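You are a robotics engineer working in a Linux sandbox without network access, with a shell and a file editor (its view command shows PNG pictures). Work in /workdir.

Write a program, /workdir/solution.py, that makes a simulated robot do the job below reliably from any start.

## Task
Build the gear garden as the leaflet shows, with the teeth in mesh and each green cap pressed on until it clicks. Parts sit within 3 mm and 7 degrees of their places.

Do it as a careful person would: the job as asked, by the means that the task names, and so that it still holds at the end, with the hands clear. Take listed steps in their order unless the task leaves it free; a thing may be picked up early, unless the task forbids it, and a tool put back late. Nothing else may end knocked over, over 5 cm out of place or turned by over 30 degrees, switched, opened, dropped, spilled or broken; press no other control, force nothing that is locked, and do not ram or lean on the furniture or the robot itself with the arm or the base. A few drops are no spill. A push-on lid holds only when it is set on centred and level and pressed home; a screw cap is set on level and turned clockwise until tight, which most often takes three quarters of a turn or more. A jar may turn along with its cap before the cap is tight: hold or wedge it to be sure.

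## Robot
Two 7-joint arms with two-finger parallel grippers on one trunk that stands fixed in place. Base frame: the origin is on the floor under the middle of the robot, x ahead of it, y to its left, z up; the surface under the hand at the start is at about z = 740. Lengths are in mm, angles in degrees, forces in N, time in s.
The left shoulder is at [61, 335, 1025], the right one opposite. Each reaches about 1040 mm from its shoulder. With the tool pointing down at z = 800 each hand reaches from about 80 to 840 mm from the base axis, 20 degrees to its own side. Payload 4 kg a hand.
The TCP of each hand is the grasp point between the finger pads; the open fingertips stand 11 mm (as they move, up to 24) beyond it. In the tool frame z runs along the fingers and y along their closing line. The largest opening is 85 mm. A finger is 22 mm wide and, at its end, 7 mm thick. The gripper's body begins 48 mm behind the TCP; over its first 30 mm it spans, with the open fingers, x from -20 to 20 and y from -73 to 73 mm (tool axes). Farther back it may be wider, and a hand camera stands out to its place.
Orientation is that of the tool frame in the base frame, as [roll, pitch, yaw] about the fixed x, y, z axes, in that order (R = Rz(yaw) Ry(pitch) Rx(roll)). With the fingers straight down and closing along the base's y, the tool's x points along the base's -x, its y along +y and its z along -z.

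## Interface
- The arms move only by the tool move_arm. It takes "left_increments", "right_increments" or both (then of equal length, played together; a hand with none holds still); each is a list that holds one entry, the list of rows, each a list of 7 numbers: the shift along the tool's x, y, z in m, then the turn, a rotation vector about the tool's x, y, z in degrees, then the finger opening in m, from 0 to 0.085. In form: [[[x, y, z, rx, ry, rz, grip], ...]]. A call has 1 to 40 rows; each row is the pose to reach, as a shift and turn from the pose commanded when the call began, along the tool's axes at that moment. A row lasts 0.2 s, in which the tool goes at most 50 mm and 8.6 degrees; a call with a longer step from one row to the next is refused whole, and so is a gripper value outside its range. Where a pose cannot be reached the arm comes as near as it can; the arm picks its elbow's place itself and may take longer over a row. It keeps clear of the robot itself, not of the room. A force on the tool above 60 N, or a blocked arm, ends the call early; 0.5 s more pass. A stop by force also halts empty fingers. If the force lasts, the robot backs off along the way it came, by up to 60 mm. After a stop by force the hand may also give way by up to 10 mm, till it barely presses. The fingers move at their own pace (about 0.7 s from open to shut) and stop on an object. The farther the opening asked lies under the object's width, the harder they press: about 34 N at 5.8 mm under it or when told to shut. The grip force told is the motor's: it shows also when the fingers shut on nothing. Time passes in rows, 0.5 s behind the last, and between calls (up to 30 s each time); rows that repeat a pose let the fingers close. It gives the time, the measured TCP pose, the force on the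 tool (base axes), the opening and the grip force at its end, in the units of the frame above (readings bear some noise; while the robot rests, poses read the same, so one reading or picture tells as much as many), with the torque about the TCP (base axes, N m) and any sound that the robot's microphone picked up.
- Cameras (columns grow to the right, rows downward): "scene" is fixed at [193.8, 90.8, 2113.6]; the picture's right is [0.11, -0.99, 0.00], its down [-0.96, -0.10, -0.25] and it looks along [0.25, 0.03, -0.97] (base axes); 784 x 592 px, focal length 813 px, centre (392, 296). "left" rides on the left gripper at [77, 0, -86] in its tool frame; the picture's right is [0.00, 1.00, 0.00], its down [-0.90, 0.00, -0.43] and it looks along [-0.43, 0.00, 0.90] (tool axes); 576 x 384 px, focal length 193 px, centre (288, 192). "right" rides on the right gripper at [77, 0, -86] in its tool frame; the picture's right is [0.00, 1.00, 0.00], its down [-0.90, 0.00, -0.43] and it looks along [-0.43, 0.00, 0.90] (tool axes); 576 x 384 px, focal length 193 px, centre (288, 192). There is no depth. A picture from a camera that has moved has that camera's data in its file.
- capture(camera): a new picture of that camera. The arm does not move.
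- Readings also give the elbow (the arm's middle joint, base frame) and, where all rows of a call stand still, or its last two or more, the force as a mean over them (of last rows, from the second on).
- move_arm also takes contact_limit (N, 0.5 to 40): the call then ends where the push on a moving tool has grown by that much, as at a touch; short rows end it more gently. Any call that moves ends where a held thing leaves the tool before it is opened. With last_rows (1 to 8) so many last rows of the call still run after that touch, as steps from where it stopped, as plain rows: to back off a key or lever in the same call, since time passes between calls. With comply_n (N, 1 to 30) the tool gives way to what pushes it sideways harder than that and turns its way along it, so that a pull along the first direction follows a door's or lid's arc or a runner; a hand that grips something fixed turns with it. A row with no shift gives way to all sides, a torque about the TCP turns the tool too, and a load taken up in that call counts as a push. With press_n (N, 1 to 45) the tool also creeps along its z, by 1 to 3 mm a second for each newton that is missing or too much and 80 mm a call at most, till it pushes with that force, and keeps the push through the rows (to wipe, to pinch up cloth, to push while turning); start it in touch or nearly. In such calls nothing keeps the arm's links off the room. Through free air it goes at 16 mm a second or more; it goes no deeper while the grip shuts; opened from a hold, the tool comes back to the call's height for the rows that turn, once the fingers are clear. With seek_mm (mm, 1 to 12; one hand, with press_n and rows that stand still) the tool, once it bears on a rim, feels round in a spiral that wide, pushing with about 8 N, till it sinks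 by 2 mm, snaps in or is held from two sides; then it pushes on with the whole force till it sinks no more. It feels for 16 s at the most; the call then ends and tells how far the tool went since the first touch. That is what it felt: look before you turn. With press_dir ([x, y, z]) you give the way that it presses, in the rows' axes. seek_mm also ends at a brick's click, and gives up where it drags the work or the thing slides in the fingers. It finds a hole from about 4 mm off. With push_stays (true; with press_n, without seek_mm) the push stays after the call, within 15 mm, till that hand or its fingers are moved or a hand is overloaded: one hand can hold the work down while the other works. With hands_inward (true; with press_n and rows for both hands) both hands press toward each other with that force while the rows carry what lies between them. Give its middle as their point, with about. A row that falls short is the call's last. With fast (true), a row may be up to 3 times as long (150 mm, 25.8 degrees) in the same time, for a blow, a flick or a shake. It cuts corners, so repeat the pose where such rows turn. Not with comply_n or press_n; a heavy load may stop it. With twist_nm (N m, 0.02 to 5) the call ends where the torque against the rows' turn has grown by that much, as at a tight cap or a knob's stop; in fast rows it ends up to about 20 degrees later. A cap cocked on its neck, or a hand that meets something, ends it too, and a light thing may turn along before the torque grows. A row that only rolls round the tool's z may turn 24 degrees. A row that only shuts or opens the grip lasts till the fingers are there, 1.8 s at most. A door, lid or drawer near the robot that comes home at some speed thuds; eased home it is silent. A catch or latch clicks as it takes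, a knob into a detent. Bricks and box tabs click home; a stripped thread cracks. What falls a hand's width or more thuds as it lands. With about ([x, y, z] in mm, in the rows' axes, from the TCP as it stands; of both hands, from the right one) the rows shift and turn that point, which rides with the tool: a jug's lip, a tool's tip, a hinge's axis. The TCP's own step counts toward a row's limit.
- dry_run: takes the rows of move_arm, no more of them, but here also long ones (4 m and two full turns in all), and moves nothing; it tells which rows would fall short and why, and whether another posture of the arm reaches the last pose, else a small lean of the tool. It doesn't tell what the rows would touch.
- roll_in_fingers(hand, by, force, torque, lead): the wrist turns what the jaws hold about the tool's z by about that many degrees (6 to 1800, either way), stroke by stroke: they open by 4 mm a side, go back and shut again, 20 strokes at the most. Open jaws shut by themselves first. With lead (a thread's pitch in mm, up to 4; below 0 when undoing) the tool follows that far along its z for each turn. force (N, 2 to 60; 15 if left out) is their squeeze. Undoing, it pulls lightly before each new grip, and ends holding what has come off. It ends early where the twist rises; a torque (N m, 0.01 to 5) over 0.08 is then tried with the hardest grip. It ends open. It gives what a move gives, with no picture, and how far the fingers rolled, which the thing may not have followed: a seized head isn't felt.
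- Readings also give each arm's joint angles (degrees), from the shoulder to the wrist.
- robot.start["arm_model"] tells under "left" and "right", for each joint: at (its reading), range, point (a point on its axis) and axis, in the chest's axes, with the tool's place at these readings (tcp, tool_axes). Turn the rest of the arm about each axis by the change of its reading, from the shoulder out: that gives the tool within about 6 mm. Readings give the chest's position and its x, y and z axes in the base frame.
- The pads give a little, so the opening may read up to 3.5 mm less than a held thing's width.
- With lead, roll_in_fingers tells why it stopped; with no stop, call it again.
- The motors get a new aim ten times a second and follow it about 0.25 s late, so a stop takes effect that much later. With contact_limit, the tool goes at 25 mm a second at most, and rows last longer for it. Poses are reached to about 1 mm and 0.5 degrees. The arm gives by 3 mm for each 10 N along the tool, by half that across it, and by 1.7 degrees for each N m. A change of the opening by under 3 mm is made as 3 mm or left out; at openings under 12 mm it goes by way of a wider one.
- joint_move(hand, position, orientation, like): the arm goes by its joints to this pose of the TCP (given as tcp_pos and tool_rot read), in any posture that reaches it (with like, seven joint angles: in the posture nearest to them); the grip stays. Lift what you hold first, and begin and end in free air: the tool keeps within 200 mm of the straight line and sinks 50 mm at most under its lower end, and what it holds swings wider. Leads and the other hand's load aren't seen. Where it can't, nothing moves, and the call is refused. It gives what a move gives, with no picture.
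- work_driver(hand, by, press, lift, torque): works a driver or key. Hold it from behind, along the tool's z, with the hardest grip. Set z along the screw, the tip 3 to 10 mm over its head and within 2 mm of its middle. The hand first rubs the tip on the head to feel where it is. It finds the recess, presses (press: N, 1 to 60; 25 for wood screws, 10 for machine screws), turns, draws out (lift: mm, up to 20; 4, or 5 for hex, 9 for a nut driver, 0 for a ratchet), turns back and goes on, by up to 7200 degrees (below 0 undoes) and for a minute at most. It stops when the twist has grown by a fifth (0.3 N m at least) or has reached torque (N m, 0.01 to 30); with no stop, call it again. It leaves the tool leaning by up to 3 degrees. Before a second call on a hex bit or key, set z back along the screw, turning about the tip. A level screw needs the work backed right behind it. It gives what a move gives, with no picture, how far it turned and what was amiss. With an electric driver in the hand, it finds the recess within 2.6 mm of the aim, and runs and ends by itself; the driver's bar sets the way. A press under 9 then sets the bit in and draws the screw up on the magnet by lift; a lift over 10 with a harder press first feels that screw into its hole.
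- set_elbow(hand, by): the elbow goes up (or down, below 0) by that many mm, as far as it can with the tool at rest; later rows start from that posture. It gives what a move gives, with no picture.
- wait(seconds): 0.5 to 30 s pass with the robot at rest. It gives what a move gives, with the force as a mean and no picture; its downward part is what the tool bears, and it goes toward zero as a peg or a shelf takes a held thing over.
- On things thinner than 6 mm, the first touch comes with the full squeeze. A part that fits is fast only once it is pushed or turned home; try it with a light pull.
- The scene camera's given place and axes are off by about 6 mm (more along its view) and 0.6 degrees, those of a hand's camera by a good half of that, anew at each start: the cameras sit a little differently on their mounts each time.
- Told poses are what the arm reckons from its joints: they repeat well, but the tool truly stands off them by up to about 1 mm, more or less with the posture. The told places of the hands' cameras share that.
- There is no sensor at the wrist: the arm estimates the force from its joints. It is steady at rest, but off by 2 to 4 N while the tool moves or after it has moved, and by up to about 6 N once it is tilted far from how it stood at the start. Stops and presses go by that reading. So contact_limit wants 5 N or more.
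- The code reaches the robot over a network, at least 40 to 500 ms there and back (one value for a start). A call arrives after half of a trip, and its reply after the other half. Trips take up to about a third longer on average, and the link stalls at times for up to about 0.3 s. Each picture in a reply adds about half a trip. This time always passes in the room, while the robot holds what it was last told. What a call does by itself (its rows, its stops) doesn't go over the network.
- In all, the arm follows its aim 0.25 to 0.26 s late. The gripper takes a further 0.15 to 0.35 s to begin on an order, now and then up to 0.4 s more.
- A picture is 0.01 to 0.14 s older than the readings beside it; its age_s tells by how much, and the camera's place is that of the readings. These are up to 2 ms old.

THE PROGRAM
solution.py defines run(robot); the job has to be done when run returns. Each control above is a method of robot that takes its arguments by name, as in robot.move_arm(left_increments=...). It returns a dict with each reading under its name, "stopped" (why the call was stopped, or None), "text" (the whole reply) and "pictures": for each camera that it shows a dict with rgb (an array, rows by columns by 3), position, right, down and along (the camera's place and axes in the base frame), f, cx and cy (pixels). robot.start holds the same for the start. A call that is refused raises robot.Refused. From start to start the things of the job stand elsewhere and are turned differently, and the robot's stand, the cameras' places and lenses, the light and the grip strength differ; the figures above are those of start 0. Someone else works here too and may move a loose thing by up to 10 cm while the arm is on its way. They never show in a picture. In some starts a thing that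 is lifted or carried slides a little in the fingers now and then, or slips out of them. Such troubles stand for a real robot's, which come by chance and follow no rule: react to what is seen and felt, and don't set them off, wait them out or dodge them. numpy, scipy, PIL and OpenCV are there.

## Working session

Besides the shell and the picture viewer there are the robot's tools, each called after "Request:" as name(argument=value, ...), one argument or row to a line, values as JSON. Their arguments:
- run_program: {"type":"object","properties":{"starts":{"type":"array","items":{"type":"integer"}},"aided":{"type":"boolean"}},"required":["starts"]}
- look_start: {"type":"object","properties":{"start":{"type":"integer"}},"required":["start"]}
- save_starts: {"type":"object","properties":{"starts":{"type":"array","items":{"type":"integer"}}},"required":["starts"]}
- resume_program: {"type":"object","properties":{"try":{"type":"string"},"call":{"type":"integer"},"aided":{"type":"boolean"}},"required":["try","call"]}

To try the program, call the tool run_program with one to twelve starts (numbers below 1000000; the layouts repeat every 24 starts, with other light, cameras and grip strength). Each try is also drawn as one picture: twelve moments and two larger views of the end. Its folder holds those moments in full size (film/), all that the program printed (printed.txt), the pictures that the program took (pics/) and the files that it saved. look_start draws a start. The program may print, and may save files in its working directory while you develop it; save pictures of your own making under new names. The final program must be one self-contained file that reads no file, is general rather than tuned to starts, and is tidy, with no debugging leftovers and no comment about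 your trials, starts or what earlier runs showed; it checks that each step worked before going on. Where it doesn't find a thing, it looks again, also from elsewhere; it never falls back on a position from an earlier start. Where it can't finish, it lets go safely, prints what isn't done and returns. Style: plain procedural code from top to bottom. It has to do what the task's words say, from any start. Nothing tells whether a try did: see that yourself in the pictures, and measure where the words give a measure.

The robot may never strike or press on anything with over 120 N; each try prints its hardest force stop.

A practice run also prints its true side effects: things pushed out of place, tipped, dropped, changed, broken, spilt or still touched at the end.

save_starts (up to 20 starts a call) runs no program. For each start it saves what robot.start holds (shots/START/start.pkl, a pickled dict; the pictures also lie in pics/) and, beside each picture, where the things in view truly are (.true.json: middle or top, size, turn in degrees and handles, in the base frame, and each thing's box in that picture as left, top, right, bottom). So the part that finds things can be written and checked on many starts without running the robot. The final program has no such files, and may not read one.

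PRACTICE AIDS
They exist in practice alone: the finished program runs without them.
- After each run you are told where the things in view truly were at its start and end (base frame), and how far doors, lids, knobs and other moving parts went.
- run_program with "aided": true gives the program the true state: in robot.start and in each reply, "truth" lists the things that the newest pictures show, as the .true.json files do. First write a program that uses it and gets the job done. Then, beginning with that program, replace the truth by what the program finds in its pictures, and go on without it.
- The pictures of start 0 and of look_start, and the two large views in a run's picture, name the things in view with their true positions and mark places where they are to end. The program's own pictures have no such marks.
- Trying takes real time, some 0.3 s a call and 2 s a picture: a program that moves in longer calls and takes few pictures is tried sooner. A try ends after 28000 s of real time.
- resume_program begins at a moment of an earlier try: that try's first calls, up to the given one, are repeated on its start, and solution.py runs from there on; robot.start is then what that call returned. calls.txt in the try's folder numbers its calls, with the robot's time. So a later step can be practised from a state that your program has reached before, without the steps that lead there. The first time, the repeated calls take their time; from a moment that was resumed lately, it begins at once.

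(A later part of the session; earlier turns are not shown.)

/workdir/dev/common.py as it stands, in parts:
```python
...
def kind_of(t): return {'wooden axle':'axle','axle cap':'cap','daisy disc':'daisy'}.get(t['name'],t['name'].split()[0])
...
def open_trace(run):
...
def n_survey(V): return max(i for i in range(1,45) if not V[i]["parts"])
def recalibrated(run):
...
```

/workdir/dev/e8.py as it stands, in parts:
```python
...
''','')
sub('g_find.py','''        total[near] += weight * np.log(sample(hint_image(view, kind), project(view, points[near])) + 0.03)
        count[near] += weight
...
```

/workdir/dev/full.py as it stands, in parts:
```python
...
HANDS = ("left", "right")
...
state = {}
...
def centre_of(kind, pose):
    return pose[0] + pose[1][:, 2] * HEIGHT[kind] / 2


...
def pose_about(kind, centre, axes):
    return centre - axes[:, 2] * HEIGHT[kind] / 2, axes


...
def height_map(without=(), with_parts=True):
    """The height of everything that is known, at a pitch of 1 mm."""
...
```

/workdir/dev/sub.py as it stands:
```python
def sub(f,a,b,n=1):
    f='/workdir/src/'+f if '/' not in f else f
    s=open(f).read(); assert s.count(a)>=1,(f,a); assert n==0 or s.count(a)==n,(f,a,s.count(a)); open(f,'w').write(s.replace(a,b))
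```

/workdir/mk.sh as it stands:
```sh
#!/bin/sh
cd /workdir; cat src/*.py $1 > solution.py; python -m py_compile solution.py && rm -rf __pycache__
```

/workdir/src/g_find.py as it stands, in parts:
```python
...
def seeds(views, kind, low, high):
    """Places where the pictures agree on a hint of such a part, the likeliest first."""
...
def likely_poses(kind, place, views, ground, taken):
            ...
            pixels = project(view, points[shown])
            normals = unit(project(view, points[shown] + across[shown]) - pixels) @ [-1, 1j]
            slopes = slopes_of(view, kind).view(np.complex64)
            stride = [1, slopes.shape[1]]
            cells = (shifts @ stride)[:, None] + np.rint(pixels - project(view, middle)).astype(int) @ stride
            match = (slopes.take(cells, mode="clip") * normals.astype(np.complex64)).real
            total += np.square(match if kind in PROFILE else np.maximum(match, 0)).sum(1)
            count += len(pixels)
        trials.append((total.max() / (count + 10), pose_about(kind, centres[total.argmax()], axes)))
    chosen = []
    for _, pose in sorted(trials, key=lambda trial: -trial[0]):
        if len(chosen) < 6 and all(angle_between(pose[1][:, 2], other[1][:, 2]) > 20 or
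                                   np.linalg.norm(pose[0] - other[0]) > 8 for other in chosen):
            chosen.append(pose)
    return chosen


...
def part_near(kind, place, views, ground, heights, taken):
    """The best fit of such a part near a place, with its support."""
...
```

```bash
cd /workdir && cat src/j_work.py; cat dev/trace.py; cat dev/common.py
```

```text
# ---------------------------------------------------------------- handling the parts

def shun(hand, pose):
    state[hand]["shunned"].append(pose)


def next_plan(kind):
    """A plan for one of the loose parts of this kind, or for one in their way; toppled ones go first, while there is room."""
    parts = sorted(loose(kind), key=lambda part: (failures_at(middle_of(part)) // 2, not covers_seat(part, kind),
                                                  tilt_of(part["pose"]) < 30, middle_of(part)[1]))
    strays = [part for part in state["parts"] if part["kind"] != kind and part["hole"] is None and covers_seat(part, kind)]
    options = [(part, True) for part in strays] + [(part, False) for part in parts]
    options += [(other, True) for part in parts for other in in_the_way_of(part)]
    return next(filter(None, (plan_for(*option) for option in options)), None)


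def fingertip_pose(place, room):
    """A hand and a pose that put its shut fingertips on a place, from straight above if possible; or two times None."""
    for lean, hand in product((0, 20, -20), HANDS):
        axes = tool_axes(0, lean)
        found = best_pose(hand, "cap", [(place, np.eye(3))], grasp_spins("cap"), (-tip_depth(0) * axes[:, 2], axes), 0.0, room)
        if found:
            return hand, found["pose"]
    return None, None


def draw_aside(part):
    """Draws a lying part towards free room with the shut fingertips on top of it; tells whether a hand could do that."""
    if not is_known(part) or part["kind"] not in PROFILE or tilt_of(part["pose"]) < 30:
        return False
    points = points_on(part, 7)
    free = np.minimum(distance_from(height_map(without=[part]) > points[:, 2].min() + 4), 25)
    way = max(circle(1, 0, 0.4), key=lambda way: sum(free[map_cells(points + by * way)].mean() for by in (8, 16, 24)))
    hand, pose = fingertip_pose(points[points[:, 2].argmax()] - 4 * way, room_without([part]))
    if not hand:
        return False
    travel(hand, pose, grip=0.0)
    lower(hand, raised(pose, -6), 1.5)
    position, axes = raised(state[hand]["aim"], -1.2)
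    send(hand, path_through(hand, [(position, axes), (position + 36 * way, axes)], 4.0, 4.0), False, contact_limit=15.0)
    rise(hand)
    look_again(part)
    return True


def can_carry_out(plan):
    """Tries the whole plan in thought, and shuns the pose that the arm could not reach."""
    hand, poses, start = plan["hand"], [], state[plan["hand"]]["aim"]
    for stage in (plan["pick"], plan["place"]):
        above = raised(aloft(hand, stage["pose"]), 15)
        ways = (poses + way + [stage["pose"]] * 2 for way in ways_between(hand, start, above))
        poses, start = next((way for way in ways if can_follow(hand, way)), None), above
        if poses is None:
            shun(hand, stage["pose"])
            return False
    return True


def checked_plan(kind):
    """Plans, looks at the part closely with the hand that is to take it, and plans again till both agree.

    Gives None if the look shows that a part of this kind is on its seat already."""
    count, plan = len(seated(kind)), next_plan(kind)
    for looks in range(6):
        if not plan:
            break
        part, hand, axes = plan["part"], plan["hand"], plan["pick"]["pose"][1]
        state["at_work"] = hand, middle_of(part)
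        review(part, look(hand, middle_of(part), axes))
        searched = bool(state["lost_at"])
        if searched:
            take_stock()
        if len(seated(kind)) > count:
            return None
        for _ in range(4):
            plan = is_known(part) and plan_for(part, plan["clearing"]) or next_plan(kind)
            if searched or not plan or plan["part"] is not part or plan["hand"] != hand:
                break
            if not looks and np.linalg.norm(turn_vector(plan["pick"]["pose"][1] @ axes.T)) > 50:
                break
            if can_carry_out(plan):
                return plan
    for part in loose(kind):
        look_again(part)
    take_stock()
    for hand in HANDS:
        state[hand]["shunned"] = []
    if not next_plan(kind):
        any(map(draw_aside, sorted(loose(kind), key=lambda part: -points_on(part)[:, 2].max())))
    raise Trouble("no way was found to fetch the %s" % NAMES[kind])


def is_holding(hand):
    return squeeze_of(hand) > 2 and abs(gap_of(hand) - state[hand]["load"]["width"]) < 3.5


def pick_up(plan):
    part, hand, pose = plan["part"], plan["hand"], plan["pick"]["pose"]
    kind = part["kind"]
    near = pose[0] + 22 * (part["pose"][1][:, 2] if kind in TEETH else UP), pose[1]
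    travel(hand, near, grip=plan["pick"]["opening"])
    if lower(hand, near, 5.0) < 3:
        heights = height_map(without=[part])
        seen, support = fit_pose(kind, part["pose"], [take_view(hand)], heights, (2.5, 1.5), (3, 3, 0.2, 1, 1, 3))
        if support < 0.6 * ENOUGH[kind] or np.linalg.norm(seen[0] - part["pose"][0]) > 2.5:
            raise Trouble("the %s is not where it was" % NAMES[kind])
    if lower(hand, pose) > 1.8:
        shun(hand, pose)
        raise Trouble("the %s hand touched something on its way to the %s" % (hand, NAMES[kind]))
    set_grip(hand, HOLD[kind][1])
    grasp = compose(invert(squared_up(kind, part["pose"])), measured(hand))
    off_middle = (middle_of(part) - measured(hand)[0]) @ pose[1][:, 1]
    state[hand]["load"] = dict(part=part, grasp=(grasp[0] + off_middle * grasp[1][:, 1], grasp[1]), width=plan["width"],
                               taken=dict(plan["pick"], pose=measured(hand)))
    if not is_holding(hand) or gap_of(hand) < LEAST_PINCH.get(kind, 0.0):
        state[hand]["load"] = None
        set_grip(hand, plan["pick"]["opening"])
        shun(hand, pose)
        raise Trouble("the %s hand did not get a firm hold of the %s" % (hand, NAMES[kind]))
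    if kind == "daisy":
        square = np.array([[1, 1], [1, -1], [-1, -1], [-1, 1]])
        state["blocks"] += [(middle_of(part)[:2] + half * square, part["pose"][0][2] + top) for half, top in ((12, -1), (4, 15))]
    rise(hand)


def check_load(hand, view, least=0.0):
    """Sees how the part lies in the fingers; tells whether its foot has shifted by more than the least that counts."""
    load, axes = state[hand]["load"], view["tool"][1]
    kind = load["part"]["kind"]
    if not is_holding(hand):
        raise Trouble("the %s hand has lost its load" % hand)
    expected = compose(view["tool"], invert(load["grasp"]))
    middle = centre_of(kind, expected)
    aside = np.cross(axes[:, 1], unit(middle - view["at"]))
    pinch = view["tool"][0] + (tip_depth(load["width"]) - 5) * axes[:, 2]
    leeway, fits = (1.5, 1.5 if kind in PINCH_AT else 0.3, 1.5, 0.5, 3, 4), []
    for across, pivot in product(range(-10, 11, 2), (0, -8, 8, -16, 16)):
        slid = compose((pinch + across * aside, turn(pivot * axes[:, 1])), (expected[0] - pinch, expected[1]))
        pose, support = fit_pose(kind, slid, [view], None, (2.0, 1.5, 1.25), leeway, axes)
        fits.append((pose, support - 0.03 * bool(across) - bool(pivot) * (0.25 if kind == "cap" else 0.15)))
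    pose, support = max(fits, key=lambda fit: fit[1])
    shifted = support > 0.8 * ENOUGH[kind] and np.linalg.norm(pose[0] - expected[0]) > least
    if shifted:
        load["grasp"] = compose(invert(pose), view["tool"])
    return shifted


def seat_offset(hand, kind, hole, view):
    """How far the seat lies off its reckoned place, as the arm sees it in its present posture."""
    board = state[hand]["board"]
    if kind == "axle":
        place = hole_places(board)[hole]
        pixel = find_hole(view, place, -board[1][:, 0], 4)
        return None if pixel is None else on_plane(view, pixel, place[2]) - place
    below = "axle" if kind in GEAR_ON_HOLE else GEAR_ON_HOLE[hole]
    part = next(part for part in seated(below) if part["hole"] == hole)
    pose = compose(board, seat_pose(below, hole))[0], turn(UP * heading(part["pose"][1][:, 0]))
    heights = height_map(without=[part, state[hand]["load"]["part"]])
    seen, support = fit_pose(below, pose, [view], heights, leeway=(2, 2, 0.01, 0.01, 0.01, 4))
    return seen[0] - pose[0] if support > ENOUGH[below] else None


def let_go(hand, opening):
    load = state[hand]["load"]
    if state["reply"]["stopped"]:
        send(hand, [raised(state[hand]["aim"], 1.0)] * 2, False)
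    load["part"]["pose"] = compose(measured(hand), invert(load["grasp"]))
    state[hand]["load"] = None
    set_grip(hand, opening)
    rise(hand)


def place_for_load(hand, goal, room):
    load = state[hand]["load"]
    place = best_place(hand, load["part"]["kind"], goal, load["grasp"], load["width"], room)
    if not place:
        raise Trouble("there is no way to set the %s down" % NAMES[load["part"]["kind"]])
    return place


def line_up(hand, goal, room):
    """Looks at the load and at its seat, takes it over the seat and gives the place to which the hand has to come down."""
    kind, place = state[hand]["load"]["part"]["kind"], place_for_load(hand, goal, room)
    hole, seat = goal["holes"][place["target"]], goal["poses"][place["target"]]
    target = compose(state[hand]["board"], seat)[0]
    options = viewpoints(hand, target + UP * LEAST_MISS[kind], place["pose"][1])
    view = view_from(hand, min(options, default=[place["pose"]],
                               key=lambda option: angle_between(option[1], UP) + np.linalg.norm(option[0][0] - target) / 8)[0])
    check_load(hand, view)
    offset = seat_offset(hand, kind, hole, view) if options else None
    for _ in range(4):
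        place = place_for_load(hand, dict(goal, poses=[seat]), room)
        pose = place["pose"] if offset is None else (place["pose"][0] + offset, place["pose"][1])
        if not check_load(hand, view_from(hand, pose), 1.0):
            break
    return dict(place, pose=pose, seen=offset is not None)


def work_in(hand, pose):
    """Lowers the load onto its seat, with light touches here and there if it misses; tells whether it went on."""
    load = state[hand]["load"]
    kind, foot = load["part"]["kind"], compose(pose, invert(load["grasp"]))[0]
    side, shifts, turns = camera_side(pose[1]), list(SHIFTS), list(TOOTH_TURNS)
    short, shift, spin = lower(hand, pose), np.zeros(3), np.eye(3)
    while short > max(3.3, LEAST_MISS[kind] - 5) and is_holding(hand):
        on_teeth = kind in GEAR_ON_HOLE and short < 17
        if not (turns if on_teeth else shifts):
            return False
        if on_teeth:
            spin = turn(UP * turns.pop(0) * 360 / TEETH[kind])
        else:
            shift = turn(UP * side) @ [*shifts.pop(0), 0]
        goal, clear = (foot + shift + spin @ (pose[0] - foot), spin @ pose[1]), max(short, LEAST_MISS[kind]) + 3
        short = lower(hand, goal, 2.0, [raised(state[hand]["aim"], clear - short), raised(goal, clear)])
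    return is_holding(hand)


def put_on_seat(hand, goal, room):
    """Sets the load on one of the goal's seats and lets go; a second go is only made if the seat is still to be seen."""
    for again in (False, True):
        place = line_up(hand, goal, room)
        if (place["seen"] or not again) and work_in(hand, raised(place["pose"], 0.3)):
            return let_go(hand, place["opening"])
    raise Trouble("the %s would not go on its seat" % NAMES[state[hand]["load"]["part"]["kind"]])


def put_aside(hand, goal, room):
    """Sets the load down on one of the goal's free spots; a part that leans but a little then rights itself."""
    part, place = state[hand]["load"]["part"], place_for_load(hand, goal, room)
    travel(hand, place["pose"])
    if lower(hand, raised(place["pose"], -0.7)) > 12:
        raise Trouble("the spot for the %s is not free" % NAMES[part["kind"]])
    let_go(hand, place["opening"])
    if tilt_of(part["pose"]) < 30:
        part["pose"] = part["pose"][0], turn(swing(part["pose"][1][:, 2], UP)) @ part["pose"][1]


def has_clicked():
    return state["heard"].rfind("snap") > state["heard"].rfind("pop")


def bring(kind):
    """Moves one part of this kind to its seat, or a stage nearer to it, and looks at the outcome."""
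    plan = checked_plan(kind)
    if not plan:
        return
    part, hand, count = plan["part"], plan["hand"], len(seated(kind))
    if failures_at(middle_of(part)) % 4 == 3 and draw_aside(part):
        raise Trouble("the %s lay awkwardly and has been drawn aside" % NAMES[part["kind"]])
    pick_up(plan)
    room = room_without([part], at_a_pinch=True)
    if not plan["goal"]["holes"]:
        return put_aside(hand, plan["goal"], room)
    state["heard"] = ""
    put_on_seat(hand, plan["goal"], room)
    part["clicked"] = has_clicked()
    views = look(hand, middle_of(part), state[hand]["aim"][1])
    review(part, views)
    if len(seated(kind)) == count:
        look_again(part)
    if len(seated(kind)) == count:
        inspect_board()
        raise Trouble("the %s is not on its seat" % NAMES[kind])
    for gear in (gear for name in GEAR_ON_HOLE for gear in seated(name) if kind in GEAR_ON_HOLE and name != kind):
        still_seated(gear, views)


def recover():
    """Frees the busy hand: a load goes back to where it was taken from, a lost one is looked for."""
    hand = state["busy"]
    load = state[hand]["load"]
    if load and is_holding(hand):
        travel(hand, load["taken"]["pose"])
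        lower(hand, load["taken"]["pose"])
        shun(hand, load["taken"]["pose"])
        let_go(hand, load["taken"]["opening"])
    elif load:
        load["part"]["pose"] = compose(measured(hand), invert(load["grasp"]))
        forget(load["part"])
        state[hand]["load"] = None
    park(hand)
    if state["lost_at"]:
        take_stock()
    if load:
        inspect_board()


def press_cap(cap):
    """Presses a cap down with the shut fingertips, harder and harder till it clicks."""
    top, room = UP * (HEIGHT["cap"] + tip_depth(0)), room_without([cap] + seated("axle"))
    goal = dict(poses=[seat_pose("cap", cap["hole"])], turns=spins(np.arange(0, 360, 10)))
    options = [(hand, best_place(hand, "cap", goal, (top, TOOL_DOWN), 0.0, room)) for hand in HANDS]
    hand, place = next((option for option in options if option[1]), (None, None))
    if not place:
        raise Trouble("a cap cannot be reached from above")
    travel(hand, place["pose"], grip=0.0)
    state["heard"] = ""
    lower(hand, raised(place["pose"], -2), 1.5)
    for force in PRESSING_FORCES:
        over_middle = np.r_[place["pose"][0][:2], state[hand]["aim"][0][2]], state[hand]["aim"][1]
        send(hand, [over_middle] * 5, False, press_n=force)
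        if has_clicked():
            break
    cap["clicked"] = has_clicked()
    send(hand, path_through(hand, [raised(state[hand]["aim"], 8 + ARM_GIVE * force)], 15.0, 8.0), True)
    rise(hand)
    if not cap["clicked"]:
        raise Trouble("a cap has not clicked")


# ---------------------------------------------------------------- the job

def attempt(work, *arguments):
    """Does a step; if it goes wrong, gets the hands free and the scene known again."""
    state["at_work"] = None
    try:
        return work(*arguments)
    except SETBACKS as trouble:
        print("Setback:", trouble)
        state["failures"] += filter(None, [state["at_work"]])
    for _ in range(3):
        try:
            return recover()
        except SETBACKS as trouble:
            print("Setback:", trouble)
    raise Trouble("the hands could not be freed")


def next_kind():
    """The first kind of part, in the leaflet's order, that is not all in place."""
    return next((kind for kind in BUILDING_ORDER if len(seated(kind)) < BUILDING_ORDER.count(kind)), None)


def build():
    """Places the parts and presses the caps home, then looks it all over and makes good what is amiss."""
    tries = Counter()
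    for _ in range(3):
        while kind := next_kind():
            tries[kind, len(seated(kind))] += 1
            if tries[kind, len(seated(kind))] > MOST_TRIES:
                break
            if tries[kind, len(seated(kind))] == MOST_TRIES // 2:
                attempt(search_for_another, kind)
            attempt(bring, kind)
        for cap in 2 * sorted(seated("cap"), key=lambda cap: -cap["hole"]):
            if not cap["clicked"]:
                attempt(press_cap, cap)
        if next_kind():
            return
        attempt(inspect_board)
        attempt(take_stock)
        if not next_kind() and all(cap["clicked"] for cap in seated("cap")):
            return


def report():
    undone = ["%s (%d not in place)" % (NAMES[kind], BUILDING_ORDER.count(kind) - len(seated(kind)))
              for kind in dict.fromkeys(BUILDING_ORDER) if len(seated(kind)) < BUILDING_ORDER.count(kind)]
    undone += ["cap on hole %d (no click heard)" % (cap["hole"] + 1) for cap in seated("cap") if not cap["clicked"]]
    print("Not done: " + ", ".join(undone) if undone else "The gear garden is built.")


def clear_hands():
    """Sets down whatever is still held, right where the hand is, and takes the hand away."""
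    hand = state["busy"]
    if state[hand]["load"] and is_holding(hand):
        lower(hand, raised(state[hand]["aim"], state["table"] - load_points(hand, state[hand]["aim"])[:, 2].min()))
        let_go(hand, state[hand]["load"]["width"] + 10)
    state[hand]["load"] = None
    park(hand)


def run(robot):
    begin(robot)
    try:
        get_bearings()
        build()
    except SETBACKS as trouble:
        print("Giving up:", trouble)
    try:
        clear_hands()
    except SETBACKS as trouble:
        print("The hand could not be parked:", trouble)
    report()


# ======== development trace
import pickle, time, traceback, os
np.set_printoptions(precision=1, suppress=True, linewidth=250)
_L = []; _T = {}; _views = []; _t0 = [0]
def log(*a):
    if not _L: _L.append(open('log.txt', 'w'))
    print('%5.0f %4.0f' % (state['reply'].get('time', 0), time.time() - _t0[0]), *a, file=_L[0], flush=True)
def force_on(hand): return np.array(state['reply'][hand + '_force'])
def _kind(t): return {'wooden axle': 'axle', 'axle cap': 'cap', 'daisy disc': 'daisy'}.get(t['name'], t['name'].split()[0])
def _err(kind, pose):
    c = centre_of(kind, pose); T = [t for t in _T.get('t', []) if _kind(t) == kind]
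    txt = '%s %s t%.0f h%.0f' % (kind, c, tilt_of(pose), heading(pose[1][:, 0 if kind in TEETH else 2]))
    if T:
        t = min(T, key=lambda t: np.linalg.norm(np.array(t['centre']) - c)); e = c - t['centre'] + [0, 0, 9 * (kind == 'red')]
        _T['e'] = e * (np.linalg.norm(e) < 15)
        if np.linalg.norm(e) < 15:
            txt += ' err %s t%d' % (e, t['tilt']) + (' yaw %.1f' % wrap(heading(pose[1][:, 0]) - t['yaw'], 360 / TEETH[kind]) if kind in TEETH else '')
    return txt
def _tool(p): return '%s lean %.0f%s side %.0f' % (p[0], angle_between(p[1][:, 2], -UP), '^' if p[1][2, 0] > 0 else 'v', camera_side(p[1]))
def _wrap(name, after):
    f = globals()[name]
    def g(*a, **k):
        try: r = f(*a, **k)
        except Exception as e:
            if not hasattr(e, 'seen'): e.seen = 1; log('TROUBLE in', name, e if isinstance(e, Trouble) else 'BUG ' + traceback.format_exc())
            raise
        after(r, *a, **k); return r
    globals()[name] = g
def take_view(hand):
    c = state['robot'].capture(camera=hand); _T['t'] = c.get('truth') or []
    v = make_view(hand, c['pictures'][hand], told(hand), gap_of(hand)); l = state[hand]['load']
    import sys
    _views.append(dict(hand=hand, pic=dict(rgb=cv2.imencode('.png', v['rgb'])[1], f=v['f'], cx=288., cy=192.), tool=v['told'], joints=state['reply'][hand + '_joint angles'], gap=v['gap'], time=state['reply']['time'],
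                       by=sys._getframe(1).f_code.co_name, truth=_T['t'], load=l and dict(kind=l['part']['kind'], grasp=l['grasp'], width=l['width']),
                       parts=[dict(p) for p in state['parts']]))
    return v
def _sent(r, hand, poses, free, **o):
    h = [l for l in r['text'].split('\n') if 'heard' in l or 'since' in l]
    if (r['stopped'] and 'as much as was asked' not in r['stopped']) or h:
        log('   send', hand, {k: v for k, v in o.items() if k != 'press_dir'}, measured(hand)[0], 'F', force_on(hand), 'gap', gap_of(hand), (r['stopped'] or '')[:110], h)
_wrap('send', _sent)
_wrap('lower', lambda r, hand, pose, *a: (abs(r) > 1 or np.abs(measured(hand)[0] - pose[0]).max() > 1 or state[hand]['load']) and log('   lower short %.1f' % r, 'xy', (measured(hand)[0] - pose[0])[:2], 'F', force_on(hand)))
_wrap('set_grip', lambda r, hand, gap: (r[hand + '_gripper_force'] > .4 or gap < 16) and log('   grip', round(gap, 1), '->', gap_of(hand), r[hand + '_gripper_force']))
_wrap('can_follow', lambda r, hand, poses: r or log('   cannot follow', hand, _tool(poses[-1])))
_wrap('calibrate', lambda r, hand, *a: log('calibrate', hand, r and (state['board'][0], round(heading(state['board'][1][:, 0]), 2)), state[hand]['mount'], np.round(state[hand]['offsets'], 2).tolist(), np.round(state[hand]['gains'], 2).tolist()))
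_wrap('find_blocks', lambda r, *a: log('blocks', [(b[0].min(0).round().tolist(), b[0].max(0).round().tolist(), round(b[1])) for b in state['blocks'][:4]], len(state['blocks'])))
_seen = set()
def _found(r, views, *a):
    for p in state['parts']:
        if id(p) not in _seen: _seen.add(id(p)); _T.setdefault('keep', []).append(p); log('  found %.2f' % p['support'], _err(p['kind'], p['pose']))
    log('find_parts', len(views), 'views, to #%d' % len(_views), 'missing', {k: missing(k) for k in BUILDING_ORDER if missing(k)})
_wrap('find_parts', _found)
_wrap('refit', lambda r, part, views: (not r or part is _T.get('main') or part['hole'] is not None and part['support'] < .5) and log('   refit #%d' % len(_views), r, '%.2f' % part['support'], _err(part['kind'], part['pose'])))
_review = review
def review(part, views): _T['main'] = part; _review(part, views)
_wrap('checked_plan', lambda p, kind: p and log('PLAN', kind, p['hand'], 'cost %.1f' % p['cost'], 'pick', _tool(p['pick']['pose']), 'open', round(p['pick']['opening'], 1), '| place', _tool(p['place']['pose']), p['goal']['holes'] and p['goal']['holes'][p['place']['target']], 'clearing' * p['clearing'], 'w', p['width']))
_check = check_load
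def check_load(hand, view, least=0.0):
    _views[-1]['by'] = 'check_load'
    l = state[hand]['load']; k = l['part']['kind']; a = compose(view['tool'], invert(l['grasp'])); r = _check(hand, view, least); b = compose(view['tool'], invert(l['grasp'])); R = view['tool'][1]
    if r or not least or _err(k, a) and np.abs(_T.get('e', 0)).max() > 2.2: log('   in hand #%d' % len(_views), gap_of(hand), _err(k, b), '| moved', (centre_of(k, b) - centre_of(k, a)) @ R, turn_vector(b[1] @ a[1].T) @ R, 'AGAIN' * (least > 0))
    return r
_wrap('seat_offset', lambda r, hand, kind, hole, view: log('   seat', hole, 'offset', r))
_wrap('forget', lambda r, part: log('   forget', _err(part['kind'], part['pose']), part['hole']))
_wrap('draw_aside', lambda r, part: log('DRAWN', r, _err(part['kind'], part['pose'])))
_wrap('inspect_board', lambda r: log('inspected'))
for _n in ('pick_up', 'put_aside', 'put_on_seat', 'bring', 'travel', 'recover', 'press_cap', 'move'): _wrap(_n, lambda *a, **k: None)
_run = run
def run(robot):
    _t0[0] = time.time()
    try: _run(robot)
    except Exception: print(traceback.format_exc()[-1500:]); log(traceback.format_exc())
    log('end')
    pickle.dump(dict(views=_views, start={k: v for k, v in robot.start.items() if k != 'pictures'}, blocks=state['blocks'],
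                     arms={h: dict(mount=state[h]['mount'], offsets=state[h]['offsets'], gains=state[h]['gains'], board=state.get('board')) for h in HANDS}), open('trace.pkl', 'wb'))
import sys,pickle,types,glob,json,time,os
_src=''.join(open(f).read() for f in sorted(glob.glob('/workdir/src/*.py')))
open('/workdir/dev/full.py','w').write(_src)
from full import *
np.set_printoptions(precision=2,suppress=True,linewidth=220)
def datasets():
    out={}
    for f in sorted(glob.glob('/workdir/runs/*/data.pkl')): out[int(f.split('start')[1].split('/')[0])]=f
    return out
def open_data(f):
    d=pickle.load(open(f,'rb')); begin(types.SimpleNamespace(start=d['start']))
    for k in ('over','cal','survey'): d[k]=[make_view(v['hand'],v['pic'],v['tool'],v['gap']) for v in d[k]]
    return d
def truth_of(s):
    T={}
    for c in ('scene','left','right'):
        for t in json.load(open(f'/workdir/shots/{s%24}/pics/000_{c}.true.json'))['things']: T[(t['name'],tuple(t['centre']))]=t
    return list(T.values())
def save(ims,cols,f='/workdir/dev/m.png'):
    ims=[np.clip(i,0,255).astype(np.uint8) for i in ims]
    H=max(i.shape[0] for i in ims);W=max(i.shape[1] for i in ims)
    ims=[cv2.copyMakeBorder(i if i.ndim==3 else np.dstack([i]*3),0,H-i.shape[0],0,W-i.shape[1],0) for i in ims]
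    while len(ims)%cols: ims.append(ims[0]*0)
    cv2.imwrite(f,np.vstack([np.hstack(ims[i:i+cols]) for i in range(0,len(ims),cols)])[...,::-1])

def prepared(s):
    f=datasets()[s]; d=open_data(f); c=f.replace('data.pkl','cal.pkl')
    if os.path.exists(c):
        for h,(m,b) in pickle.load(open(c,'rb')).items(): state[h].update(mount=m,board=b)
    else:
        b=find_board(d['over'][0],771.)
        for h in HANDS: calibrate(h,[v for v in d['cal']+d['survey'] if v['hand']==h],b)
        pickle.dump({h:(state[h]['mount'],state[h]['board']) for h in HANDS},open(c,'wb'))
    for k in ('over','cal','survey'):
        for v in d[k]: place_camera(v,state[v['hand']]['mount'])
    state['board']=state['left']['board']; state['table']=state['board'][0][2]-31
    return d


def kind_of(t): return {'wooden axle':'axle','axle cap':'cap','daisy disc':'daisy'}.get(t['name'],t['name'].split()[0])
def truth_pose(t):
    k=kind_of(t); R=turn(UP*t['yaw'])
    c=np.array(t['centre'],float)
    if k=='red': c[2]-=9
    return pose_about(k,c,R)
def crop(v,p,half=22,k=6,pose=None,kind=None,heights=None):
    d=unit(p-v['at']); u=unit(np.cross(d,UP+[.01,0,0])); w=np.cross(d,u); a=(np.arange(int(2*half*k))+.5)/k-half
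    px=project(v,p+a[None,:,None]*u+a[:,None,None]*w).astype(np.float32)
    im=cv2.remap(v['rgb'],px[...,0],px[...,1],cv2.INTER_CUBIC)
    if pose is not None:
        e=edge_offsets(v,kind,pose,1.25,heights)
        if e is not None:
            for q,c in zip(e[0],e[3]):
                r=q-v['at']; q=v['at']+r*np.dot(p-v['at'],d)/np.dot(r,d)-p
                cv2.circle(im,(int((q@u+half)*k),int((q@w+half)*k)),1,(0,255,255) if c>.4 else (255,0,255),-1)
    return im

def open_trace(run):
    f=glob.glob('/workdir/runs/%s*/trace.pkl'%run)[0]; d=pickle.load(open(f,'rb')); begin(types.SimpleNamespace(start=d['start']))
    for h in HANDS:
        state[h].update(d['arms'][h])
        if len(state[h]['offsets'])==6: state[h]['offsets']=np.r_[state[h]['offsets'],d['arms']['left']['board'][0]-state[h]['board'][0]]
    state['board']=state['left']['board']; state['table']=state['board'][0][2]-31; state['blocks']=d['blocks']
    V=[None]
    for r in d['views']:
        v=make_view(r['hand'],dict(r['pic'],rgb=cv2.imdecode(r['pic']['rgb'],1)),r['tool'],r['gap']); v.update({k:r[k] for k in ('by','truth','load','parts','time')}); V.append(v)
    return V
def n_survey(V): return max(i for i in range(1,45) if not V[i]["parts"])
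def recalibrated(run):
    "the trace with the present calibration code applied"
    V=open_trace(run); NS=n_survey(V); b=state["left"]["board"]; old={h:dict(state[h]) for h in HANDS}
    for h in HANDS: state[h].update(mount=np.zeros(6),offsets=np.zeros(9),gains=np.ones(3))
    def remake(v):
        w=make_view(v['hand'],v['picture'],v['told'],v['gap']); w.update({k:v[k] for k in ('by','truth','load','parts','time')}); return w
    for h in HANDS:
        ok=calibrate(h,[remake(v) for v in V[2:NS+1] if v["hand"]==h],b); assert ok
        b=state['board']
    state['board']=b; state['table']=b[0][2]-31
    return [None]+[remake(v) for v in V[1:]],old
```

```bash
cd /workdir && sed -i 's/state\[hand\]\["board"\]/state["board"]/' src/h_plan.py src/j_work.py && grep -n 'hand\]\["board"\]' src/*.py; cd dev && cat t69.py | head -40; cat > t79.py <<'E'
from common import *
for run in sys.argv[1:]:
    V,old=recalibrated(run)
    print(run,state['board'][0],[ (h,np.round(state[h]['offsets'],2).tolist()) for h in HANDS])
E
timeout 400 python t79.py 033_start118 033_start104 033_start111
```

```text
from common import *
for run in sys.argv[1:]:
    V=open_trace(run) if run>'032' else recalibrated(run)[0]; n=n_survey(V)
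    T={}
    for v in V[1:]:
        for t in v['truth']:
            if v['time']<=V[n]['time']: T[tuple(np.round(t['centre'],-1))]=t
    views=[]
    for h in HANDS: views+=[v for v in V[2:n+1] if v['hand']==h][8:]
    find_blocks([V[1]]+views)
    t0=time.time(); hints=find_parts(views)
    out=[]
    for p in state['parts']:
        d=min([np.linalg.norm(np.array(t['centre'])-[0,0,9*(p['kind']=='red')]-middle_of(p)) for t in T.values() if kind_of(t)==p['kind']]+[99])
        if 3.5<d<15 or p['support']<.45 or d>15 and p['kind']!='cap': out.append('%s %.2f %s t%d d%.1f'%(p['kind'],p['support'],middle_of(p).round(),tilt_of(p['pose']),d))
    log=open(glob.glob('/workdir/runs/%s*/log.txt'%run)[0]).read().split('find_parts')
    oldsup=[float(l.split('found ')[1][:4]) for l in log[0].split('\n') if 'found ' in l]
    print(run,len(views),'%.0fs'%(time.time()-t0),'missing',{k:missing(k) for k in BUILDING_ORDER if missing(k)},'sup %.3f'%np.mean([p['support'] for p in state['parts']]),'| old',log[1].split('\n')[0].split('missing')[1],'%.3f'%np.mean(oldsup),out,'hints',[(k,p.round().tolist()) for k,p in hints if missing(k)],'rack',np.mean(state['rack_holes'],0).round()[:2],flush=True)
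033_start118 [595.34 165.8  770.37] [('left', [-0.0, 0.06, 0.0, -0.04, 0.06, -0.03, 0.0, 0.0, 0.0]), ('right', [0.11, -0.24, -0.01, -0.06, -0.04, 0.26, 0.07, -0.08, -4.19])]
033_start104 [595.24 165.09 772.12] [('left', [-0.0, -0.09, 0.1, 0.07, -0.1, -0.07, 0.0, 0.0, -0.0]), ('right', [-0.01, -0.07, -0.19, 0.04, 0.07, 0.06, 0.31, 0.17, 0.07])]
033_start111 [595.53 165.51 772.11] [('left', [0.0, -0.14, 0.03, 0.03, 0.02, -0.0, -0.0, -0.0, -0.0]), ('right', [-0.13, 0.12, 0.31, -0.21, -0.2, 0.15, 0.66, -0.75, 0.07])]
```

```bash
cd /workdir/dev && cat t74.py; grep calibrate ../runs/033_start118/log.txt; grep -n "refit" ../runs/033_start118/log.txt | head -30
```

```text
from common import *
import re
tot=[]
for run in sys.argv[2:]:
    V=open_trace(run); log=open(glob.glob('/workdir/runs/%s*/log.txt'%run)[0]).read(); K=sys.argv[1]
    for m in re.finditer(r'refit #(\d+) True (\S+) %s \[(.*?)\] t(\d+) h'%K,log):
        n=int(m[1]); c=np.array(m[3].split(),float)
        if K=='axle' and int(m[4])<30: continue
        T=[t for t in V[n]['truth'] if kind_of(t)==K and np.linalg.norm(t['centre']-c)<12]
        if not T: continue
        out=[(1,float(m[2]),np.linalg.norm(c-T[0]['centre']),int(m[4])-T[0]['tilt'])]
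        state['parts']=[dict(p) for p in V[n]['parts']]
        part=min([p for p in state['parts'] if p['kind']==K],key=lambda p:np.linalg.norm(middle_of(p)-c))
        ok=refit(part,[V[n-1],V[n]])
        out.append((ok,part['support'],np.linalg.norm(middle_of(part)-T[0]['centre']),tilt_of(part['pose'])-T[0]['tilt']))
        tot.append(out)
        if max(abs(o[3]) for o in out)>4 or max(o[2] for o in out)>3 or not all(o[0] for o in out): print(run,n,T[0]['tilt'],[(int(o[0]),round(float(o[1]),2),round(float(o[2]),1),round(o[3])) for o in out],flush=True)
a=np.array(tot,float); print(len(a),np.abs(a).mean(0))
   86   84 calibrate left (array([595.3, 165.8, 770.4]), 0.08730829583935996) [-0.7  0.5  2.7 -0.1  0.1 -0.1] [-0.0, 0.06, 0.0, -0.04, 0.06, -0.02] [0.87, 0.89, 0.87]
  148  148 calibrate right (array([595.4, 165.8, 774.6]), 0.06627710414747763) [ 4.5  1.1 -1.6 -0.2  0.1 -0.2] [0.1, -0.25, -0.01, -0.06, -0.04, 0.26] [1.04, 1.08, 1.05]
23:  185  382    refit #43 True 0.44 axle [420.  -94.5 750.6] t100 h-174 err [1.  0.5 2.6] t100
26:  204  404    refit #45 True 0.52 axle [419.8 -95.3 747.5] t100 h-175 err [ 0.8 -0.3 -0.5] t100
27:  204  404    refit #45 False 0.37 axle [459.2 -33.9 768.1] t58 h-89 err [  0.2 -11.9   3.1] t0
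33:  352  575    refit #80 True 0.54 axle [420.  -95.7 747.8] t100 h-175 err [ 1.  -0.7 -0.2] t100
40:  388  616    refit #85 True 0.71 axle [637.5 157.2 781. ] t0 h62 err [-0.5  0.2 -2. ] t0
42:  402  629    refit #87 True 0.69 axle [ 770.7 -199.   767.8] t0 h107 err [0.7 1.  2.8] t0
50:  434  667    refit #92 True 0.80 axle [589.9  62.6 785.5] t0 h-48 err [-0.1  0.6  2.5] t0
52:  446  678    refit #94 True 0.72 axle [590.4  61.9 781.8] t0 h-160 err [ 0.4 -0.1 -1.2] t0
54:  457  688    refit #96 True 0.71 axle [ 716.7 -193.1  777.3] t0 h84 err [0.7 0.9 3.3] t0
66:  500  745    refit #101 True 0.75 axle [616.  111.  785.7] t0 h169 err [0.  0.  2.7] t0
68:  511  754    refit #103 True 0.74 axle [616.1 110.6 781.7] t0 h58 err [ 0.1 -0.4 -1.3] t0
70:  516  761    refit #105 True 0.73 axle [ 601.4 -139.6  772.8] t0 h145 err [ 0.4  0.4 -1.2] t0
72:  532  775    refit #107 True 0.75 axle [ 601.6 -139.5  776.5] t0 h47 err [0.6 0.5 2.5] t0
74:  544  787    refit #109 True 0.72 axle [ 601.7 -139.9  773.5] t0 h112 err [ 0.7  0.1 -0.5] t0
84:  624  872    refit #129 True 0.53 axle [567.6 184.1 782.5] t100 h-82 err [-0.4  0.1  2.5] t100
86:  634  882    refit #131 True 0.37 axle [568.7 182.3 786.6] t128 h-93 err [ 0.7 -1.7  6.6] t100
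90:  661  910    refit #134 True 0.72 axle [568.  184.1 778.5] t100 h-82 err [ 0.   0.1 -1.5] t100
97:  697  956    refit #139 True 0.70 axle [623.5 235.2 781.2] t0 h57 err [-0.5  0.2 -1.8] t0
99:  703  962    refit #141 True 0.48 axle [459.5 -22.3 764.4] t0 h81 err [ 0.5 -0.3 -0.6] t0
106:  735  996    refit #146 True 0.75 axle [585.1 268.2 782.7] t0 h-78 err [ 0.1  0.2 -0.3] t0
108:  741 1003    refit #148 True 0.75 axle [703.4   1.7 774.1] t0 h98 err [0.4 0.7 0.1] t0
115:  772 1038    refit #153 True 0.72 axle [608.6 192.5 782. ] t0 h79 err [ 0.6  0.5 -1. ] t0
117:  778 1045    refit #155 True 0.69 blue [738.4 228.9 755.5] t0 h5 err [ 0.4  0.9 -1.5] t0 yaw 0.3
124:  808 1081    refit #160 True 0.59 blue [608.7 192.1 781.6] t0 h-1 err [ 0.7  0.1 -1.4] t0 yaw 0.3
126:  813 1087    refit #162 True 0.74 yellow [763.2 329.1 760. ] t0 h23 err [ 0.2  1.1 -1. ] t0 yaw 0.0
133:  843 1127    refit #167 True 0.69 yellow [623.4 235.8 785.2] t0 h-45 err [ 0.4  0.8 -1.8] t0 yaw -0.0
135:  849 1134    refit #169 True 0.67 red [703.5 525.1 758.5] t0 h-123 err [-0.5  1.1 -2.5] t0 yaw -0.0
142:  880 1178    refit #174 False 0.67 red [584.7 268.5 787.9] t0 h-112
145:  886 1185    refit #176 False 0.75 axle [585.2 268.8 782.4] t0 h0 err [ 0.2  0.8 -0.6] t0
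146:  892 1191    refit #178 False 0.75 axle [585.2 268.8 782.4] t0 h0 err [ 0.2  0.8 -0.6] t0
```

```bash
cd /workdir/dev && cat t78.py; timeout 550 python t69.py 033_start104 033_start111
```

```text
from common import *
V=open_trace('033_start111'); n=n_survey(V); c=np.array([449,-53,765.])
views=[]
for h in HANDS: views+=[v for v in V[2:n+1] if v['hand']==h][8:]
H=height_map(); G=height_map(with_parts=False); vs=best_views(views,c)
for q in likely_poses('axle',c,vs[:3],G,[]):
    p,s=refine('axle',q,vs,H); print(centre_of('axle',q),tilt_of(q),s,credit('axle',p,s,vs,H))
033_start104 24 37s missing {'axle': 1} sup 0.634 | old  {'axle': 1, 'orange': 1} 0.646 ['orange 0.38 [424. 209. 751.] t0 d1.0', 'pink 0.44 [431. 505. 752.] t0 d0.6', 'axle 0.39 [523. -98. 782.] t0 d1.1'] hints [] rack [547. -98.]
033_start111 24 38s missing {'axle': 1} sup 0.631 | old  {'axle': 1} 0.632 ['axle 0.45 [ 458. -167.  766.] t0 d1.0', 'axle 0.39 [523. -96. 782.] t0 d0.8'] hints [('axle', [583.0, -152.0, 779.0]), ('axle', [618.0, -28.0, 790.0])] rack [549. -97.]
```

```bash
cd /workdir/dev && cat > e9.py <<'E'
from sub import sub
sub('g_find.py','''        trials.append((total.max() / (count + 10), pose_about(kind, centres[total.argmax()], axes)))
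''','''        for _ in range(3 if kind == "axle" and axes[2, 2] > 0.99 else 1):
            trials.append((total.max() / (count + 10), pose_about(kind, centres[total.argmax()], axes)))
            total[np.linalg.norm((centres - centres[total.argmax()])[:, :2], axis=1) < 5] = 0
''')
E
python e9.py; timeout 100 python t78.py; cat > t80.py <<'E'
from common import *
run=sys.argv[1]
V=open_trace(run); n=n_survey(V)
T={}
for v in V[1:n+1]:
    for t in v['truth']:
        if kind_of(t)=='axle': T[tuple(np.round(t['centre'],-1))]=t
views=[]
for h in HANDS: views+=[v for v in V[2:n+1] if v['hand']==h][8:]
H=height_map(); G=height_map(with_parts=False)
eyes=np.array([v['at'][:2] for v in views]); S=seeds(views,'axle',eyes.min(0)-140,eyes.max(0)+140)
for t in T.values():
    c=np.array(t['centre'],float); d=np.linalg.norm((S-c)[:,:2],axis=1)
    s,p=part_near('axle',c,views,G,H,[])
    print(c,t['tilt'],'seed rank',d.argmin(),'of',len(S),round(d.min()),'sup %.2f'%s,p and centre_of('axle',p)-c)
E
timeout 200 python t80.py 033_start104;  timeout 200 python t80.py 033_start111
```

```text
[456.6 -53.4 766. ] 0.0 0.2031128056000457 0.2031128056000457
[447.  -53.4 766. ] 0.0 0.2661787410505089 0.2661787410505089
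[459.8 -45.4 755. ] 117.0 0.14356244080747155 0.14356244080747155
[463.  -37.4 753. ] 82.0 0.16675993720462035 0.14458966285421448
[463.  -35.8 750. ] 100.0 0.16514842431442023 0.08558270091997469
[459.8 -50.2 755. ] 65.0 0.16492605044912864 0.15535440247165222
[450. -48. 765.] 0 seed rank 7 of 49 2 sup 0.36 [-0.54 -0.26  1.34]
[523. -97. 781.] 0 seed rank 20 of 49 2 sup 0.39 [-0.19 -0.51  0.84]
[ 436. -177.  765.] 0 seed rank 11 of 49 2 sup 0.50 [-0.08 -0.12  1.37]
[621. -97. 774.] 0 seed rank 5 of 49 1 sup 0.76 [-0.05 -0.27  0.86]
[754. 145. 774.] 0 seed rank 4 of 49 1 sup 0.68 [ 0.21 -0.59  1.33]
[ 547. -181.  774.] 0 seed rank 2 of 49 2 sup 0.68 [-0.18  0.01  1.28]
[449. -53. 765.] 0 seed rank 1 of 50 6 sup 0.27 [0.45 0.74 4.81]
[523. -97. 781.] 0 seed rank 33 of 50 2 sup 0.39 [0.21 0.52 0.63]
[ 661. -188.  774.] 0 seed rank 5 of 50 1 sup 0.53 [0.36 0.15 0.85]
[613. -79. 774.] 0 seed rank 0 of 50 4 sup 0.63 [0.56 0.65 0.3 ]
[622. -28. 774.] 0 seed rank 7 of 50 4 sup 0.68 [-0.    0.3   1.61]
[ 458. -167.  765.] 0 seed rank 9 of 50 9 sup 0.45 [0.45 0.49 0.66]
```

```bash
cd /workdir && ./mk.sh dev/trace.py && wc -l solution.py
```

```text
2264 solution.py
```

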